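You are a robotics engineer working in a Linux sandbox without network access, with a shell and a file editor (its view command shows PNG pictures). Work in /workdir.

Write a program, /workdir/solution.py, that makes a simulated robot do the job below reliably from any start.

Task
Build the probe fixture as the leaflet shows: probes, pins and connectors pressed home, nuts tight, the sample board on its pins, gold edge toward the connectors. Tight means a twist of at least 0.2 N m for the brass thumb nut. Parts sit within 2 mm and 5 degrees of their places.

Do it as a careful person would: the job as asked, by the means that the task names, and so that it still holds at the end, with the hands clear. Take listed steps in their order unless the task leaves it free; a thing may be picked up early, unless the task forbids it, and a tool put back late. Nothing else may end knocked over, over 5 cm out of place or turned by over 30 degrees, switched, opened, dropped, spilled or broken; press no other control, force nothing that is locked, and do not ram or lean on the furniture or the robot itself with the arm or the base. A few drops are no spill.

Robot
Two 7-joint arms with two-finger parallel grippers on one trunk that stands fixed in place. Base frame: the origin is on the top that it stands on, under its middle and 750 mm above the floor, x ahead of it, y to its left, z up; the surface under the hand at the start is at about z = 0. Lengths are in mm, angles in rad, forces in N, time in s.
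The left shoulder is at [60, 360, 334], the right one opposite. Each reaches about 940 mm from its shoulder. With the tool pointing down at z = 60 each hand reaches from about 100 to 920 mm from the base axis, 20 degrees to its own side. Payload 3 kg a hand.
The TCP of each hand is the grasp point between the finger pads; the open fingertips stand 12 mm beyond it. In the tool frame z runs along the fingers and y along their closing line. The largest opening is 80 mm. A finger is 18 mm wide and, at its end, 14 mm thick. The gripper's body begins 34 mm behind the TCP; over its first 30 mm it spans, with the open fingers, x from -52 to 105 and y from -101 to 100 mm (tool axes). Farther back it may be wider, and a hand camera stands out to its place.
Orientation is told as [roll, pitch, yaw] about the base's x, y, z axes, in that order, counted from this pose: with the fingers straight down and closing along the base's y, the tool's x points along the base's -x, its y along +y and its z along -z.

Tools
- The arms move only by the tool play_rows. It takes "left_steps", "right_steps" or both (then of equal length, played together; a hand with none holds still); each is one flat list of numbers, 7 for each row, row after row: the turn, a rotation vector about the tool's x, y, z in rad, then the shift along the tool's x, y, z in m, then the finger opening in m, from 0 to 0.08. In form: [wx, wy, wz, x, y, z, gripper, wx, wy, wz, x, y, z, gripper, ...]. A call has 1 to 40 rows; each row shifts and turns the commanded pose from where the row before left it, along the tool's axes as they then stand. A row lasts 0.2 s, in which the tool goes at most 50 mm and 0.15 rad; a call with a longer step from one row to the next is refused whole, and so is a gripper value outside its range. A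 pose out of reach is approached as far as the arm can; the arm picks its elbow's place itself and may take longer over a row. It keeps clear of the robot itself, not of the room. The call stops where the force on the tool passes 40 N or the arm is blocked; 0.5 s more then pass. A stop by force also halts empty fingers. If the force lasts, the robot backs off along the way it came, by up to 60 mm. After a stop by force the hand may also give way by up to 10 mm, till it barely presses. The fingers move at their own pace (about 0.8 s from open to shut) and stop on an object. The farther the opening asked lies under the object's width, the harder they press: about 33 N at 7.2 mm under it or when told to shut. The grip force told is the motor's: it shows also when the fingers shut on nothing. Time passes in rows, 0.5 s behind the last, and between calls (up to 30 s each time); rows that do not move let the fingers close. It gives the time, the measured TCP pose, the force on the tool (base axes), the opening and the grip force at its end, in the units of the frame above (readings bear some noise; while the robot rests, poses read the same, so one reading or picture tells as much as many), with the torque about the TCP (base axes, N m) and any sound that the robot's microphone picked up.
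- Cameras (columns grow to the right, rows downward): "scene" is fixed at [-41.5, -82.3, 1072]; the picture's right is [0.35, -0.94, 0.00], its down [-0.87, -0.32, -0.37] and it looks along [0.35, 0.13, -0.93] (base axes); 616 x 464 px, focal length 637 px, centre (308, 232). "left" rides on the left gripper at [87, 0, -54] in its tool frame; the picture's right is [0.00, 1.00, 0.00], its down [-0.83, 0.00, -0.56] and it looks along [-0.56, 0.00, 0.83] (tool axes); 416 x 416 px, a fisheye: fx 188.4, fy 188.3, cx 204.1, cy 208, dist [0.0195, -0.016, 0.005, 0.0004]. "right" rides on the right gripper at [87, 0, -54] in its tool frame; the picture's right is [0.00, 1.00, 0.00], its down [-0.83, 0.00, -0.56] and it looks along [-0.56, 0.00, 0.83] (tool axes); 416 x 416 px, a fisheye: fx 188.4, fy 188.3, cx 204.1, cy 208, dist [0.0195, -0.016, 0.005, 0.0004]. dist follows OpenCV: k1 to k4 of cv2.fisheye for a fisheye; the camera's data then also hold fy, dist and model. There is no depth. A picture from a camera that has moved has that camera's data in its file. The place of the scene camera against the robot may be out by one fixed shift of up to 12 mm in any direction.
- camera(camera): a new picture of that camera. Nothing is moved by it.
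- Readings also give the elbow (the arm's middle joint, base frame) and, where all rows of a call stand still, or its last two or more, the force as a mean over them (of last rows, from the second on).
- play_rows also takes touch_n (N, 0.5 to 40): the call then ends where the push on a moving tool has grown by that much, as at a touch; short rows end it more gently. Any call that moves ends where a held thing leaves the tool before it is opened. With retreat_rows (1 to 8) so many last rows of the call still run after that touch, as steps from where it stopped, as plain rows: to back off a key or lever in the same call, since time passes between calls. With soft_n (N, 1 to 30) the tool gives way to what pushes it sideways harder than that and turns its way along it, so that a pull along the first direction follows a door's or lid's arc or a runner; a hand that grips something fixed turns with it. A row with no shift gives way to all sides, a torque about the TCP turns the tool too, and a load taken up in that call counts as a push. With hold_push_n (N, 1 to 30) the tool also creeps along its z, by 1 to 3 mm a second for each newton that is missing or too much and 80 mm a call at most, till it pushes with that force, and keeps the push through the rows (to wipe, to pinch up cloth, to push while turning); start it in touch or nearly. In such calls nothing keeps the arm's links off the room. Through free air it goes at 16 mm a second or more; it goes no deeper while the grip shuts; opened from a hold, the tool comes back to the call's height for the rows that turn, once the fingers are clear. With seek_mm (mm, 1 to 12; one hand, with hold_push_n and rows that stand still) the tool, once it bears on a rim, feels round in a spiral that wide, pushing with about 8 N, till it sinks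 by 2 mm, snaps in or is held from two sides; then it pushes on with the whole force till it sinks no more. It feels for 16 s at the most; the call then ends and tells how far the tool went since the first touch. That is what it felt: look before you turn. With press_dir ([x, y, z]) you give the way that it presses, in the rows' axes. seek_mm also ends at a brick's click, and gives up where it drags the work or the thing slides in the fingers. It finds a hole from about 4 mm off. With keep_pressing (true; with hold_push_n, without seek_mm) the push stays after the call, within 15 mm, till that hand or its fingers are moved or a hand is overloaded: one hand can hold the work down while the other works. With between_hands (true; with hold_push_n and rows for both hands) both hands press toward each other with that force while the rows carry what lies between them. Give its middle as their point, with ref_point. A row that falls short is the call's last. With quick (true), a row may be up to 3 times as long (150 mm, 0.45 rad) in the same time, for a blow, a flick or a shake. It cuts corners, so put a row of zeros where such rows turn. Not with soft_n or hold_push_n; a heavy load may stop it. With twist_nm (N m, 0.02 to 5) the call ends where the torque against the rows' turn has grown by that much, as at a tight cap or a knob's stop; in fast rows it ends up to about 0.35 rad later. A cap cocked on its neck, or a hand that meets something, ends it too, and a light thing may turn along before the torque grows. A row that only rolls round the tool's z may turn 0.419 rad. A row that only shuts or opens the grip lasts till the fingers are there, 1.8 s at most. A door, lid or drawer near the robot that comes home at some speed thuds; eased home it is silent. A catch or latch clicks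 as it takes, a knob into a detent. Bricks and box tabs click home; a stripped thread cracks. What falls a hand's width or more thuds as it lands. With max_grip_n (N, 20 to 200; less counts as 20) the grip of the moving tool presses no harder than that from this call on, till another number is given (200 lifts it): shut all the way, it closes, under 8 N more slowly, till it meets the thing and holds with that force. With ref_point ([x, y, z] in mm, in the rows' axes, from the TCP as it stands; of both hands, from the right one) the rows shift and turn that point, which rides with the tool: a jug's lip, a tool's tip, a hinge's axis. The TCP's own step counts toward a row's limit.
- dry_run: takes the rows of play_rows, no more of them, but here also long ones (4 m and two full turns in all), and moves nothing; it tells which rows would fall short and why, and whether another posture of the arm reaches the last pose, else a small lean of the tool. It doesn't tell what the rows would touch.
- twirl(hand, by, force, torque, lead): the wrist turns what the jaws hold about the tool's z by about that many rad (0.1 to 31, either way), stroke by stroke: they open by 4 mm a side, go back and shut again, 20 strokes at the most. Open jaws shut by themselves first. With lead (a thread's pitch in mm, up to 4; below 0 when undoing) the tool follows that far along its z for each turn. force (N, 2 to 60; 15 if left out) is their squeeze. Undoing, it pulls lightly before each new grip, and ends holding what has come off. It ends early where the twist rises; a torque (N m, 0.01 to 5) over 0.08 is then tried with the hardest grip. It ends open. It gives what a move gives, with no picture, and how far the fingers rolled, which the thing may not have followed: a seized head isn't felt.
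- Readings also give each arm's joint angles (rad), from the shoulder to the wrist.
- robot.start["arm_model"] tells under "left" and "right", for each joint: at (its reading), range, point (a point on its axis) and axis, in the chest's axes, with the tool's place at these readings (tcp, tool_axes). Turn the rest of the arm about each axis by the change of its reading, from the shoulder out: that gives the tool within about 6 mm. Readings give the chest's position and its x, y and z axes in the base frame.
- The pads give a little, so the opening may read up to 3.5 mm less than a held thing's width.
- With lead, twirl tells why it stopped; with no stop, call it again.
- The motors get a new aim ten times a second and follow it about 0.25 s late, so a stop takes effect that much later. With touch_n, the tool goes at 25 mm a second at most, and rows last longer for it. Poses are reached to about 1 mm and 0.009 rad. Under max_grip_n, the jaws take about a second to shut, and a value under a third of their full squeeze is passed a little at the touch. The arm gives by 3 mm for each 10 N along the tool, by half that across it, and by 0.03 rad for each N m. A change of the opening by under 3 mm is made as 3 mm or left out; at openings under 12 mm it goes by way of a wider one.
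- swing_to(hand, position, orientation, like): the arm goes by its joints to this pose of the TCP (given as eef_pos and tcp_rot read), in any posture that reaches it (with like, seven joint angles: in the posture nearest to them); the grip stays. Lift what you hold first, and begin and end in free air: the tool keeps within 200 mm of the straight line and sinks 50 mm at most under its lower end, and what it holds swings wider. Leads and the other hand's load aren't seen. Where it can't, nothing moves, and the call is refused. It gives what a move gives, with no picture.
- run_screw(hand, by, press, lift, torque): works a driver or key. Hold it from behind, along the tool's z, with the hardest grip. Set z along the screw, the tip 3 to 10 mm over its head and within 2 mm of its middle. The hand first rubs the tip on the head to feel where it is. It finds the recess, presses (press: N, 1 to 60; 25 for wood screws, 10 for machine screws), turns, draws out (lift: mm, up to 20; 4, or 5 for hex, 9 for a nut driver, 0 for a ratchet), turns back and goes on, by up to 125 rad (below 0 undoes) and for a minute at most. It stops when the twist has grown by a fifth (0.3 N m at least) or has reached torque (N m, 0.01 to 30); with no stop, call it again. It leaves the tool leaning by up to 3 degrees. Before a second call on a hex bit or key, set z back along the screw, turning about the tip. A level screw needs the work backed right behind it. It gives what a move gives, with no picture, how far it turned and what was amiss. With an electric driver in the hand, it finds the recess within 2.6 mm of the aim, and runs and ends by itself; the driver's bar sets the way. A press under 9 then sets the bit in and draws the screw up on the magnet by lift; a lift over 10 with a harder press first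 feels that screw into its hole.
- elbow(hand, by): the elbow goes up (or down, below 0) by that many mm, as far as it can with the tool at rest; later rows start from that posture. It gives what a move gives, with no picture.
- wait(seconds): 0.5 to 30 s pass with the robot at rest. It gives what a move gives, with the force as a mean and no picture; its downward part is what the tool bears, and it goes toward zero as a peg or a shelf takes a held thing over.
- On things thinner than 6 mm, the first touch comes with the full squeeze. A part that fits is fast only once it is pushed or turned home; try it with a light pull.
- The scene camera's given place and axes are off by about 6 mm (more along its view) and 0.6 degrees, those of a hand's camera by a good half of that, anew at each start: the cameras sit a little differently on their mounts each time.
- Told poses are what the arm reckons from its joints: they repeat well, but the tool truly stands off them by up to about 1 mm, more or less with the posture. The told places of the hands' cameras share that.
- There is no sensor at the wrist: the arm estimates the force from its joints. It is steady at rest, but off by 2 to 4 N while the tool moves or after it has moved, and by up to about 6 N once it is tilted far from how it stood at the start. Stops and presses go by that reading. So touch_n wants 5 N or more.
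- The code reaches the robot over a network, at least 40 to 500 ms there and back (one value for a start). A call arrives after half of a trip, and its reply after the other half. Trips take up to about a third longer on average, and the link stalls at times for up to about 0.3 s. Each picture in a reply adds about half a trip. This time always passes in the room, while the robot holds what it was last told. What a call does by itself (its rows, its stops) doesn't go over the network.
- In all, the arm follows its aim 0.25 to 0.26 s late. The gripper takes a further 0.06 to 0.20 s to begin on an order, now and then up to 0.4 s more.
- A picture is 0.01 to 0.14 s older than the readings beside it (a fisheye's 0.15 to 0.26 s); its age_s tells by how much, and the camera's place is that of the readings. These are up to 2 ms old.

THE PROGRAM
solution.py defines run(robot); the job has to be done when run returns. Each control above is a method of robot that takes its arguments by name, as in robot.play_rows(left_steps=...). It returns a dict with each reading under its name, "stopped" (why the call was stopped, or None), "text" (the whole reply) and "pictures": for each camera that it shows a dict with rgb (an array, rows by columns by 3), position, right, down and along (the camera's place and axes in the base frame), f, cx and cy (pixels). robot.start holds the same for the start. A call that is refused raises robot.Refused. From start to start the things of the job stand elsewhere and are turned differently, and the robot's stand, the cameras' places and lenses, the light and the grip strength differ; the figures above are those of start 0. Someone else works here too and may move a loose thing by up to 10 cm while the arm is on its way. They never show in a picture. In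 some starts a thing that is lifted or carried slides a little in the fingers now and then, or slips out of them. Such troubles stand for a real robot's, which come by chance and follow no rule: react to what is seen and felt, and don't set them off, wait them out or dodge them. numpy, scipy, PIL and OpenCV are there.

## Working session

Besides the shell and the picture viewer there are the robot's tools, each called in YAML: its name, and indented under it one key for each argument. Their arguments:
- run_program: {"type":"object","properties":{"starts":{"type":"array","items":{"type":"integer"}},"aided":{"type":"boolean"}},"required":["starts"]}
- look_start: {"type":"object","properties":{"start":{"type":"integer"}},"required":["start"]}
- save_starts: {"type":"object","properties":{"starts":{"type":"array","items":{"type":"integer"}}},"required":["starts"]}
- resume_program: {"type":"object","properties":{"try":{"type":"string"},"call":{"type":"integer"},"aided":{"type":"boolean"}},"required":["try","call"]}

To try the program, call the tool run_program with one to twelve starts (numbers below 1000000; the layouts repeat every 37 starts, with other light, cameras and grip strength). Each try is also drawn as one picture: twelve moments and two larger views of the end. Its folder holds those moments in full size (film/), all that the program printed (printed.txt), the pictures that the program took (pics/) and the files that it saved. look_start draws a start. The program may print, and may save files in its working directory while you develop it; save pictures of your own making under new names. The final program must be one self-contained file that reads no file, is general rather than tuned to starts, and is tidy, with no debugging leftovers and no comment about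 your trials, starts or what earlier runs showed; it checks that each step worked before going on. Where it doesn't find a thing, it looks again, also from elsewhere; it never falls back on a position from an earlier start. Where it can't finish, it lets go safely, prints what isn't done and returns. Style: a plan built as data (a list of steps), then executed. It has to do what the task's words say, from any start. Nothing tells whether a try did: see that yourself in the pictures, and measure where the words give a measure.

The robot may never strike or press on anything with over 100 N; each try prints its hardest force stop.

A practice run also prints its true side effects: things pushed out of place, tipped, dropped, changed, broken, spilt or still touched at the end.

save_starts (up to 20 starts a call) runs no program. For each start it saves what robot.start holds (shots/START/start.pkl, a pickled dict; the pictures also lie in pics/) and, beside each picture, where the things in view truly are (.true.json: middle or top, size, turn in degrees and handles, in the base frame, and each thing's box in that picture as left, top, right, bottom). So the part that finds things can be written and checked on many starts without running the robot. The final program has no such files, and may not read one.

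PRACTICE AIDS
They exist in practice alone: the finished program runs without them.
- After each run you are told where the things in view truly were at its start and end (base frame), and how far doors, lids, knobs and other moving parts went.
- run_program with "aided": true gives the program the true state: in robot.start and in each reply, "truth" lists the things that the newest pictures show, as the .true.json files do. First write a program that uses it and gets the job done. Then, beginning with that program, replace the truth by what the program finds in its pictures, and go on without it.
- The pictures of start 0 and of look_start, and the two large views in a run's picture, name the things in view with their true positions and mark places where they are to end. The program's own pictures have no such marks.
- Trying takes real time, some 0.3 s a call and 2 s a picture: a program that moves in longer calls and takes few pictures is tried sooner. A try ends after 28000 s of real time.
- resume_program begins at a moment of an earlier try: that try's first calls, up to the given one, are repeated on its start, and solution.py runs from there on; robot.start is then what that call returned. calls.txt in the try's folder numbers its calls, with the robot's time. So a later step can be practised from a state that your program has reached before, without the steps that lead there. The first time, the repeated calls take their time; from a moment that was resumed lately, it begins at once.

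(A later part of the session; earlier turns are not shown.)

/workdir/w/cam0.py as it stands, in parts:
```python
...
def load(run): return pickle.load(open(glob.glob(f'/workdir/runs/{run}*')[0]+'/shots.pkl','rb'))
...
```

```bash
cd /workdir; cat w/lib0.py w/arm1.py w/cam0.py w/sv.py; cat solution.py
```

```text
import numpy as np, os, time, pickle
from scipy.spatial.transform import Rotation as Rot
R0=np.diag([-1.,1,-1])
def rot(rpy): return Rot.from_euler('xyz',rpy).as_matrix()@R0
def Rz(a): return Rot.from_euler('z',a).as_matrix()
def tool(yaw,pitch=0,roll=0): return rot([roll,pitch,yaw])
class Dev:
    M=False
    def __init__(s,robot):
        s.robot=robot; s.r=robot.start; s.g={'left':0.08,'right':0.08}; s.shots=[]
        if 'left_eef_pos' not in s.r: s.r=robot.wait(seconds=0.5)
        for h in s.g: s.g[h]=min(0.08,round(s.r[h+'_opening']+0.1)/1000) if s.r[h+'_grip_force']<5 else 0.0
    def pose(s,h): return np.array(s.r[h+'_eef_pos']), rot(s.r[h+'_tcp_rot'])
    def log(s,*a):
        with open('log.txt','a') as f: print(*a,file=f)
    def say(s,h,tag):
        r=s.r; s.log(f"{tag} t={r['clock']} p={r[h+'_eef_pos']} r={r[h+'_tcp_rot']} F={r[h+'_wrist_force']} o={r[h+'_opening']} g={r[h+'_grip_force']} {r['stopped'] or ''}".replace(', ',',')+(f" M={r[h+'_moment']}" if s.M else ''))
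        ex=[l for l in r["text"].split("\n") if not l.startswith(("stopped","stops so",'clock','left_','right_','chest','left joints','right joints'))]
        if ex: s.log('   |',' | '.join(ex))
    def rows(s,h,rows,tag='rows',**k):
        s.r=s.robot.play_rows(**{h+'_steps':[float(x) for r in rows for x in r]},**k); s.say(h,tag); return s.r
    def go(s,h,p,Rb=None,g=None,step=40,still=0,tag='go',**k):
        p0,Ra=s.pose(h); p=np.array(p,float)
        if Rb is None: Rb=Ra
        if g is not None: s.g[h]=g/1000
        rv=Rot.from_matrix(Ra.T@Rb).as_rotvec()
        n=int(max(1,np.ceil(np.linalg.norm(p-p0)/step),np.ceil(np.linalg.norm(rv)/0.14)))
        rows=[];R=Ra
        for i in range(n):
            rows.append(list(rv/n)+list(R.T@(p-p0)/n/1000)+[s.g[h]])
            R=R@Rot.from_rotvec(rv/n).as_matrix()
        rows+=[[0]*6+[s.g[h]]]*still
        return s.rows(h,rows,f'{tag} {np.round(p,1)}',**k)
    def shift(s,h,d,n=1,still=0,**k):
        R=s.pose(h)[1]
        return s.rows(h,[[0,0,0]+list(R.T@np.array(d,float)/n/1000)+[s.g[h]]]*n+[[0]*6+[s.g[h]]]*still,f'shift {d}',**k)
    def grip(s,h,g,n=1,**k):
        s.g[h]=g/1000
        return s.rows(h,[[0]*6+[s.g[h]]]*n,f'grip {g}',**k)
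    def call(s,h,name,**k):
        s.r=getattr(s.robot,name)(**k); s.say(h,name); return s.r
    def cam(s,c,tag=''):
        r=s.robot.camera(camera=c); P=r['pictures'][c]
        s.shots.append(dict(cam=c,pic=P,tag=tag,read={k:v for k,v in s.r.items() if k not in('pictures','text')},truth=r.get('truth')))
        pickle.dump(s.shots,open('shots.pkl','wb'))
        s.log('cam',len(s.shots)-1,c,tag,P['position'],P['age_s'])
        return r
    def look(s,h,target,dist,yaw,pitch,tag=''):
        R=tool(yaw,pitch); al=R@np.array([-0.562,0,0.827]); c=np.array(target)-al*dist
        s.go(h,c-R@np.array([87,0,-54.]),R,still=2); return s.cam(h,tag)

    def fine(s,h,p,R,tol=0.25,n=3):
        for i in range(n):
            if np.linalg.norm(s.pose(h)[0][:2]-np.array(p)[:2])<tol: break
            s.go(h,p,R,tag='fine')
def fr(x,y,yaw):
    return lambda a,b,z: np.array([x,y,0])+Rz(np.radians(yaw))@np.array([a,b,z],float)
from lib0 import *
class D2(Dev):
    """keeps track of the commanded pose"""
    def __init__(s,robot):
        super().__init__(robot); s.aim={h:s.pose(h) for h in s.g}; s.doubt={h:1. for h in s.g}
    def go(s,h,p,Rb=None,g=None,step=45,still=0,tag='go',**k):
        p0,Ra=s.aim[h]; p=np.array(p,float)
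        if Rb is None: Rb=Ra
        if g is not None: s.g[h]=g/1000
        rv=Rot.from_matrix(Ra.T@Rb).as_rotvec()
        n=int(max(1,np.ceil(np.linalg.norm(p-p0)/step),np.ceil(np.linalg.norm(rv)/0.14)))
        rows=[];R=Ra
        for i in range(n):
            rows.append(list(rv/n)+list(R.T@(p-p0)/n/1000)+[s.g[h]]); R=R@Rot.from_rotvec(rv/n).as_matrix()
        rows+=[[0]*6+[s.g[h]]]*still
        r=s.rows(h,rows,f'{tag} {np.round(p,1)}',**k); m,Rm=s.pose(h)
        if r['stopped'] or 'hold_push_n' in k or 'soft_n' in k or 'out of reach' in r['text']: s.aim[h]=(m,Rm); s.doubt[h]=9.
        else:
            w=s.doubt[h]/(s.doubt[h]+.4); s.doubt[h]=s.doubt[h]*(1-w)+.002
            s.aim[h]=(p+w*(m-p),Rb@Rot.from_rotvec(w*Rot.from_matrix(Rb.T@Rm).as_rotvec()).as_matrix())
        return r
    def by(s,h,d,**k): return s.go(h,s.aim[h][0]+d,**k)
    def push(s,h,f,n=5,**k): return s.go(h,s.aim[h][0],still=n-1,tag=f'push{f}{k}',hold_push_n=f,**k)
    def call(s,h,name,**k):
        r=super().call(h,name,**k)
        if name!='wait': s.aim[h]=s.pose(h); s.doubt[h]=9.
        return r
import numpy as np, cv2, pickle, glob
from scipy.spatial.transform import Rotation as Rot
def load(run): return pickle.load(open(glob.glob(f'/workdir/runs/{run}*')[0]+'/shots.pkl','rb'))
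class V:
    def __init__(s,P,e=None):
        s.P=P; s.R0=np.array([P['right'],P['down'],P['along']]); u,_,v=np.linalg.svd(s.R0); s.R0=u@v; s.c0=np.array(P['position']); s.img=P['rgb'].astype(np.float32); s.set(np.zeros(6) if e is None else e)
    def set(s,e): s.R=Rot.from_rotvec(e[:3]).as_matrix()@s.R0; s.c=s.c0+s.R0.T@e[3:]
    def proj(s,X):
        q=(np.asarray(X,float)-s.c)@s.R.T; P=s.P
        if 'dist' not in P: return np.stack([P['cx']+P['f']*q[...,0]/q[...,2],P['cy']+P['f']*q[...,1]/q[...,2]],-1)
        r=np.hypot(q[...,0],q[...,1])+1e-9; t=np.arctan2(r,q[...,2]); k=P['dist']; t2=t*t
        d=t*(1+t2*(k[0]+t2*(k[1]+t2*(k[2]+t2*k[3]))))/r
        return np.stack([P['cx']+P['f']*d*q[...,0],P['cy']+P['fy']*d*q[...,1]],-1)
    def samp(s,uv):
        uv=uv.astype(np.float32); return cv2.remap(s.img,uv[...,0],uv[...,1],cv2.INTER_CUBIC)
    def plane(s,o,a,b,ra,rb,res):
        A=np.arange(ra[0],ra[1],res);B=np.arange(rb[0],rb[1],res)
        X=np.array(o)+A[None,:,None]*np.array(a)+B[:,None,None]*np.array(b)
        return s.samp(s.proj(X))
"""sv.py run out cols scale [crop=..] idx... : show shots from shots.pkl (turned upright; crop in upright px)"""
import sys, cv2, numpy as np, pickle, glob
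run=glob.glob(f'/workdir/runs/{sys.argv[1]}*')[0]
S=pickle.load(open(run+'/shots.pkl','rb'))
out,cols,scale=sys.argv[2],int(sys.argv[3]),float(sys.argv[4]); a=sys.argv[5:]
crop=None; ims=[]
for x in a:
    if x.startswith('crop='): crop=[int(v) for v in x[5:].split(',')] if x[5:] else None; continue
    s=S[int(x)]; i=np.ascontiguousarray(s['pic']['rgb'][:,:,::-1])
    if s['cam']!='scene': i=i[::-1,::-1]
    if crop: i=i[crop[1]:crop[3],crop[0]:crop[2]]
    i=cv2.resize(i,None,fx=scale,fy=scale,interpolation=cv2.INTER_CUBIC if scale>1 else cv2.INTER_AREA)
    cv2.putText(i,f"{x} {s['tag']}",(3,14),0,0.5,(0,255,255),1); ims.append(i)
h=max(i.shape[0] for i in ims); w=max(i.shape[1] for i in ims)
M=np.zeros(((len(ims)+cols-1)//cols*h,cols*w,3),np.uint8)
for k,i in enumerate(ims):
    r,c=divmod(k,cols); M[r*h:r*h+i.shape[0],c*w:c*w+i.shape[1]]=i
cv2.imwrite(out,M)
import sys; sys.path.insert(0,'/workdir/w')
from arm1 import *
def run(robot):
    d=D2(robot); Z=np.array([0,0,1.]); A,B='right','left'
    for h in d.g:
        p=d.pose(h)[0]; d.go(h,[p[0]-20,p[1],max(p[2],340)],tool(0))
    d.go(B,[380,330,340]); d.go(B,[380,220,340],tool(-np.pi/2,-.9))
    d.go(A,[380,0,250],still=2); d.cam(B,'side')
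    d.go(A,[380,0,250],tool(np.pi/2),still=2); d.cam(B,'back')
    d.go(B,[360,200,350],tool(-np.pi/2,-np.pi/4),g=32)
    R=tool(np.pi/2); p=np.array([387,-252.5,12.5])
    d.go(A,p+Z*140,R,g=32); d.go(A,p+Z*35,R); d.cam(A,'pre'); d.go(A,p,R,step=5,touch_n=6); d.cam(A,'at'); d.grip(A,0); d.by(A,Z*30,step=10); d.by(A,Z*150); d.cam(A,'held')
    RA=tool(np.pi/2,-np.pi/4); RB=tool(-np.pi/2,-np.pi/4); pa=np.array([360,0,250.])
    d.go(A,pa,RA); pb=pa-23*RA[:,0]+3.5*RA[:,2]
    for k in(80,50,30,15,0):
        d.go(B,pb-k*RB[:,2],RB,step=5 if k<50 else 30,touch_n=8)
        if k in(30,0): d.cam(B,f'b{k}'); d.cam(A,f'a{k}'); d.cam('scene')
    d.grip(B,0); d.cam(B,'both'); d.grip(A,30); d.by(A,-RA[:,2]*50,step=10); d.cam(B,'has'); d.cam(A,'has')
    d.go(A,[380,-350,300],tool(0),g=80)
    R=tool(-.9); Bs=fr(315,115,-90)
    d.go(B,Bs(86,58,200),R); d.go(B,Bs(86,58,115),R); d.cam(B,'hover')
    r=d.go(B,Bs(86,58,67),R,step=5,touch_n=6)
    if r['stopped']: d.push(B,8,seek_mm=4)
    d.cam(B,'in'); d.grip(B,26); d.by(B,Z*60,step=20)
```

```bash
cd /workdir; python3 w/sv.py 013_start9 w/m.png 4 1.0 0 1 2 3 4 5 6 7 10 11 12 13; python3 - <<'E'
import pickle
T=pickle.load(open('runs/013_start9/truth.pkl','rb'))
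print(type(T))
for t in T if isinstance(T,list) else T.items(): print(t)
E
```

```text
<class 'list'>
{'name': 'fixture base', 'centre': [315.0, 115.0, 40.0], 'size': [230.0, 170.0, 79.0], 'yaw': -90.0, 'tilt': 0, 'foot_top_z': [0.0, 79.0]}
{'name': 'white spacer', 'centre': [416.0, -41.0, 22.0], 'size': [17.0, 17.0, 29.0], 'yaw': -18.0, 'tilt': 0, 'foot_top_z': [7.0, 36.0]}
{'name': 'white spacer', 'centre': [362.0, -53.0, 22.0], 'size': [17.0, 17.0, 29.0], 'yaw': 13.0, 'tilt': 0, 'foot_top_z': [7.0, 36.0]}
{'name': 'white spacer', 'centre': [424.0, -138.0, 22.0], 'size': [17.0, 17.0, 29.0], 'yaw': -60.0, 'tilt': 0, 'foot_top_z': [7.0, 36.0]}
{'name': 'white spacer', 'centre': [387.0, -244.0, 8.0], 'size': [17.0, 17.0, 29.0], 'yaw': -177.0, 'tilt': 90, 'foot_top_z': [0.0, 17.0]}
{'name': 'guide plate', 'centre': [404.0, 434.0, 26.0], 'size': [204.0, 104.0, 19.0], 'yaw': 159.0, 'tilt': 9, 'foot_top_z': [0.0, 53.0]}
{'name': 'green sample board', 'centre': [336.0, 301.0, 28.0], 'size': [136.0, 56.0, 18.0], 'yaw': 2.0, 'tilt': 0, 'foot_top_z': [19.0, 37.0]}
{'name': 'red probe', 'centre': [245.0, -158.0, 32.0], 'size': [11.0, 11.0, 46.0], 'yaw': -86.0, 'tilt': 0, 'foot_top_z': [9.0, 55.0]}
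{'name': 'blue probe', 'centre': [239.0, -58.0, 32.0], 'size': [11.0, 11.0, 46.0], 'yaw': -86.0, 'tilt': 0, 'foot_top_z': [9.0, 55.0]}
{'name': 'red probe', 'centre': [291.0, -155.0, 32.0], 'size': [11.0, 11.0, 46.0], 'yaw': -86.0, 'tilt': 0, 'foot_top_z': [9.0, 55.0]}
{'name': 'blue probe', 'centre': [242.0, -108.0, 32.0], 'size': [11.0, 11.0, 46.0], 'yaw': -86.0, 'tilt': 0, 'foot_top_z': [9.0, 55.0]}
{'name': 'blue probe', 'centre': [288.0, -105.0, 32.0], 'size': [11.0, 11.0, 46.0], 'yaw': -86.0, 'tilt': 0, 'foot_top_z': [9.0, 55.0]}
{'name': 'red probe', 'centre': [285.0, -55.0, 32.0], 'size': [11.0, 11.0, 46.0], 'yaw': -86.0, 'tilt': 0, 'foot_top_z': [9.0, 55.0]}
{'name': 'locating pin', 'centre': [248.0, -208.0, 38.0], 'size': [12.0, 12.0, 58.0], 'yaw': -86.0, 'tilt': 0, 'foot_top_z': [9.0, 67.0]}
{'name': 'locating pin', 'centre': [294.0, -205.0, 38.0], 'size': [12.0, 12.0, 58.0], 'yaw': -86.0, 'tilt': 0, 'foot_top_z': [9.0, 67.0]}
{'name': 'grey connector', 'centre': [369.0, -174.0, 14.0], 'size': [44.0, 13.0, 28.0], 'yaw': 102.0, 'tilt': 90, 'foot_top_z': [7.0, 20.0]}
```

View /workdir/w/m.png

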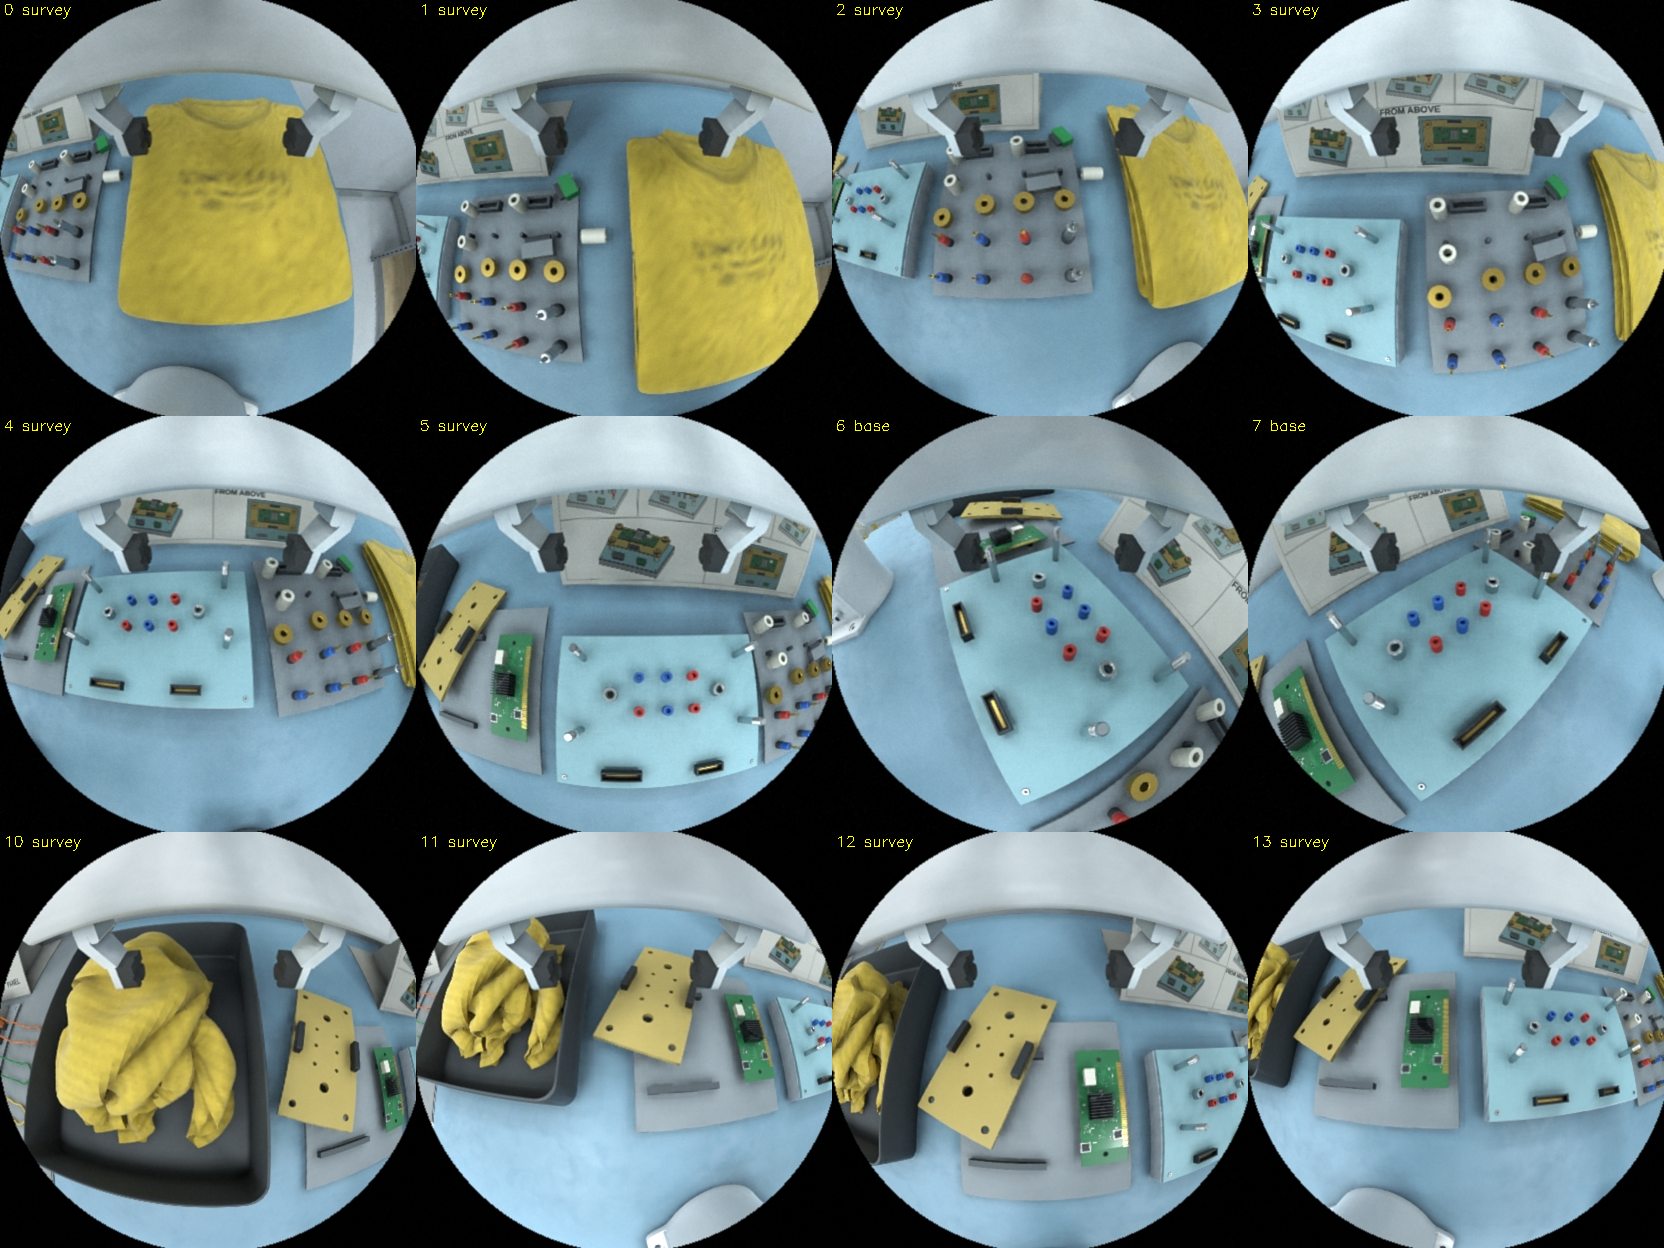

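```bash
cd /workdir; python3 - <<'E'
import pickle,glob,json,numpy as np,cv2
names={}
for r in sorted(glob.glob('runs/013_*')):
    S=pickle.load(open(r+'/shots.pkl','rb'))
    T={}
    for s in S:
        for t in s['truth'] or []: T[(t['name'],tuple(t.get('centre',[])))]=t
    for t in T.values(): names.setdefault(t['name'],[]).append((r[-2:],t.get('centre'),t.get('size'),t.get('yaw'),t.get('tilt')))
for n,v in names.items():
    print(n,len(v), v[:4] if not any(k in n for k in('probe','pin','spacer','nut','conn','plate','board','base')) else '')
S=pickle.load(open('runs/013_start9/shots.pkl','rb'))
print(S[0]['truth'][:2]); print(S[0]['read'])
M=[]
for r in ['013_start9','013_start1']:
    S=pickle.load(open(f'runs/{r}/shots.pkl','rb'))
    m=np.median([s['pic']['rgb'] for s in S if s['cam']=='right'],0).astype(np.uint8)[::-1,::-1,::-1]
    M.append(cv2.resize(m[40:190,50:370],None,fx=5,fy=5,interpolation=cv2.INTER_CUBIC))
cv2.imwrite('w/m.png',np.vstack(M))
E
```

```text
fixture base 12 
white spacer 48 
guide plate 12 
green sample board 12 
red probe 36 
blue probe 36 
locating pin 24 
grey connector 12 
green connector 2 
brass thumb nut 5 
[{'name': 'fixture base', 'centre': [315.0, 115.0, 40.0], 'size': [230.0, 170.0, 79.0], 'yaw': -90.0, 'tilt': 0, 'foot_top_z': [0.0, 79.0]}, {'name': 'white spacer', 'centre': [416.0, -41.0, 22.0], 'size': [17.0, 17.0, 29.0], 'yaw': -18.0, 'tilt': 0, 'foot_top_z': [7.0, 36.0]}]
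{'stopped': None, 'clock': 8.4, 'left_eef_pos': [399.8, 399.9, 349.5], 'left_tcp_rot': [0.0, 0.0, 0.0], 'left_wrist_force': [1.1, 0.1, 0.7], 'left_moment': [-0.2, 0.0, 0.41], 'left_opening': 79.9, 'left_grip_force': 0.1, 'left_joint angles': [0.239, -0.703, -0.314, 2.642, -0.218, 1.187, 0.079], 'left_elbow': [-73.9, 419.0, 626.0], 'right_eef_pos': [314.4, -399.9, 160.0], 'right_tcp_rot': [0.0, 0.201, 0.0], 'right_wrist_force': [0.3, 0.5, 1.9], 'right_moment': [0.25, -0.05, -0.06], 'right_opening': 79.9, 'right_grip_force': 0.0, 'right_joint angles': [-0.093, -0.473, -0.063, 3.023, -0.082, 0.792, -0.082], 'right_elbow': [-11.0, -359.0, 653.2], "right joints allow a turn about the tool's z of": [2.967, -4.189], 'chest position': [0.1, -0.0, 334.0], 'chest axes': [[1.0, 0.0, 0.0], [0.0, 1.0, 0.0], [0.0, 0.0, 1.0]], 'truth': [{'name': 'fixture base', 'centre': [315.0, 115.0, 40.0], 'size': [230.0, 170.0, 79.0], 'yaw': -90.0, 'tilt': 0, 'foot_top_z': [0.0, 79.0]}, {'name': 'white spacer', 'centre': [416.0, -41.0, 22.0], 'size': [17.0, 17.0, 29.0], 'yaw': -18.0, 'tilt': 0, 'foot_top_z': [7.0, 36.0]}, {'name': 'white spacer', 'centre': [362.0, -53.0, 22.0], 'size': [17.0, 17.0, 29.0], 'yaw': 13.0, 'tilt': 0, 'foot_top_z': [7.0, 36.0]}, {'name': 'white spacer', 'centre': [424.0, -138.0, 22.0], 'size': [17.0, 17.0, 29.0], 'yaw': -60.0, 'tilt': 0, 'foot_top_z': [7.0, 36.0]}, {'name': 'white spacer', 'centre': [387.0, -244.0, 8.0], 'size': [17.0, 17.0, 29.0], 'yaw': -177.0, 'tilt': 90, 'foot_top_z': [0.0, 17.0]}, {'name': 'guide plate', 'centre': [404.0, 434.0, 26.0], 'size': [204.0, 104.0, 19.0], 'yaw': 159.0, 'tilt': 9, 'foot_top_z': [0.0, 53.0]}, {'name': 'green sample board', 'centre': [336.0, 301.0, 28.0], 'size': [136.0, 56.0, 18.0], 'yaw': 2.0, 'tilt': 0, 'foot_top_z': [19.0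, 37.0]}, {'name': 'red probe', 'centre': [245.0, -158.0, 32.0], 'size': [11.0, 11.0, 46.0], 'yaw': -86.0, 'tilt': 0, 'foot_top_z': [9.0, 55.0]}, {'name': 'blue probe', 'centre': [239.0, -58.0, 32.0], 'size': [11.0, 11.0, 46.0], 'yaw': -86.0, 'tilt': 0, 'foot_top_z': [9.0, 55.0]}, {'name': 'red probe', 'centre': [291.0, -155.0, 32.0], 'size': [11.0, 11.0, 46.0], 'yaw': -86.0, 'tilt': 0, 'foot_top_z': [9.0, 55.0]}, {'name': 'blue probe', 'centre': [242.0, -108.0, 32.0], 'size': [11.0, 11.0, 46.0], 'yaw': -86.0, 'tilt': 0, 'foot_top_z': [9.0, 55.0]}, {'name': 'blue probe', 'centre': [288.0, -105.0, 32.0], 'size': [11.0, 11.0, 46.0], 'yaw': -86.0, 'tilt': 0, 'foot_top_z': [9.0, 55.0]}, {'name': 'red probe', 'centre': [285.0, -55.0, 32.0], 'size': [11.0, 11.0, 46.0], 'yaw': -86.0, 'tilt': 0, 'foot_top_z': [9.0, 55.0]}, {'name': 'locating pin', 'centre': [248.0, -208.0, 38.0], 'size': [12.0, 12.0, 58.0], 'yaw': -86.0, 'tilt': 0, 'foot_top_z': [9.0, 67.0]}, {'name': 'locating pin', 'centre': [294.0, -205.0, 38.0], 'size': [12.0, 12.0, 58.0], 'yaw': -86.0, 'tilt': 0, 'foot_top_z': [9.0, 67.0]}, {'name': 'grey connector', 'centre': [369.0, -174.0, 14.0], 'size': [44.0, 13.0, 28.0], 'yaw': 102.0, 'tilt': 90, 'foot_top_z': [7.0, 20.0]}]}
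```

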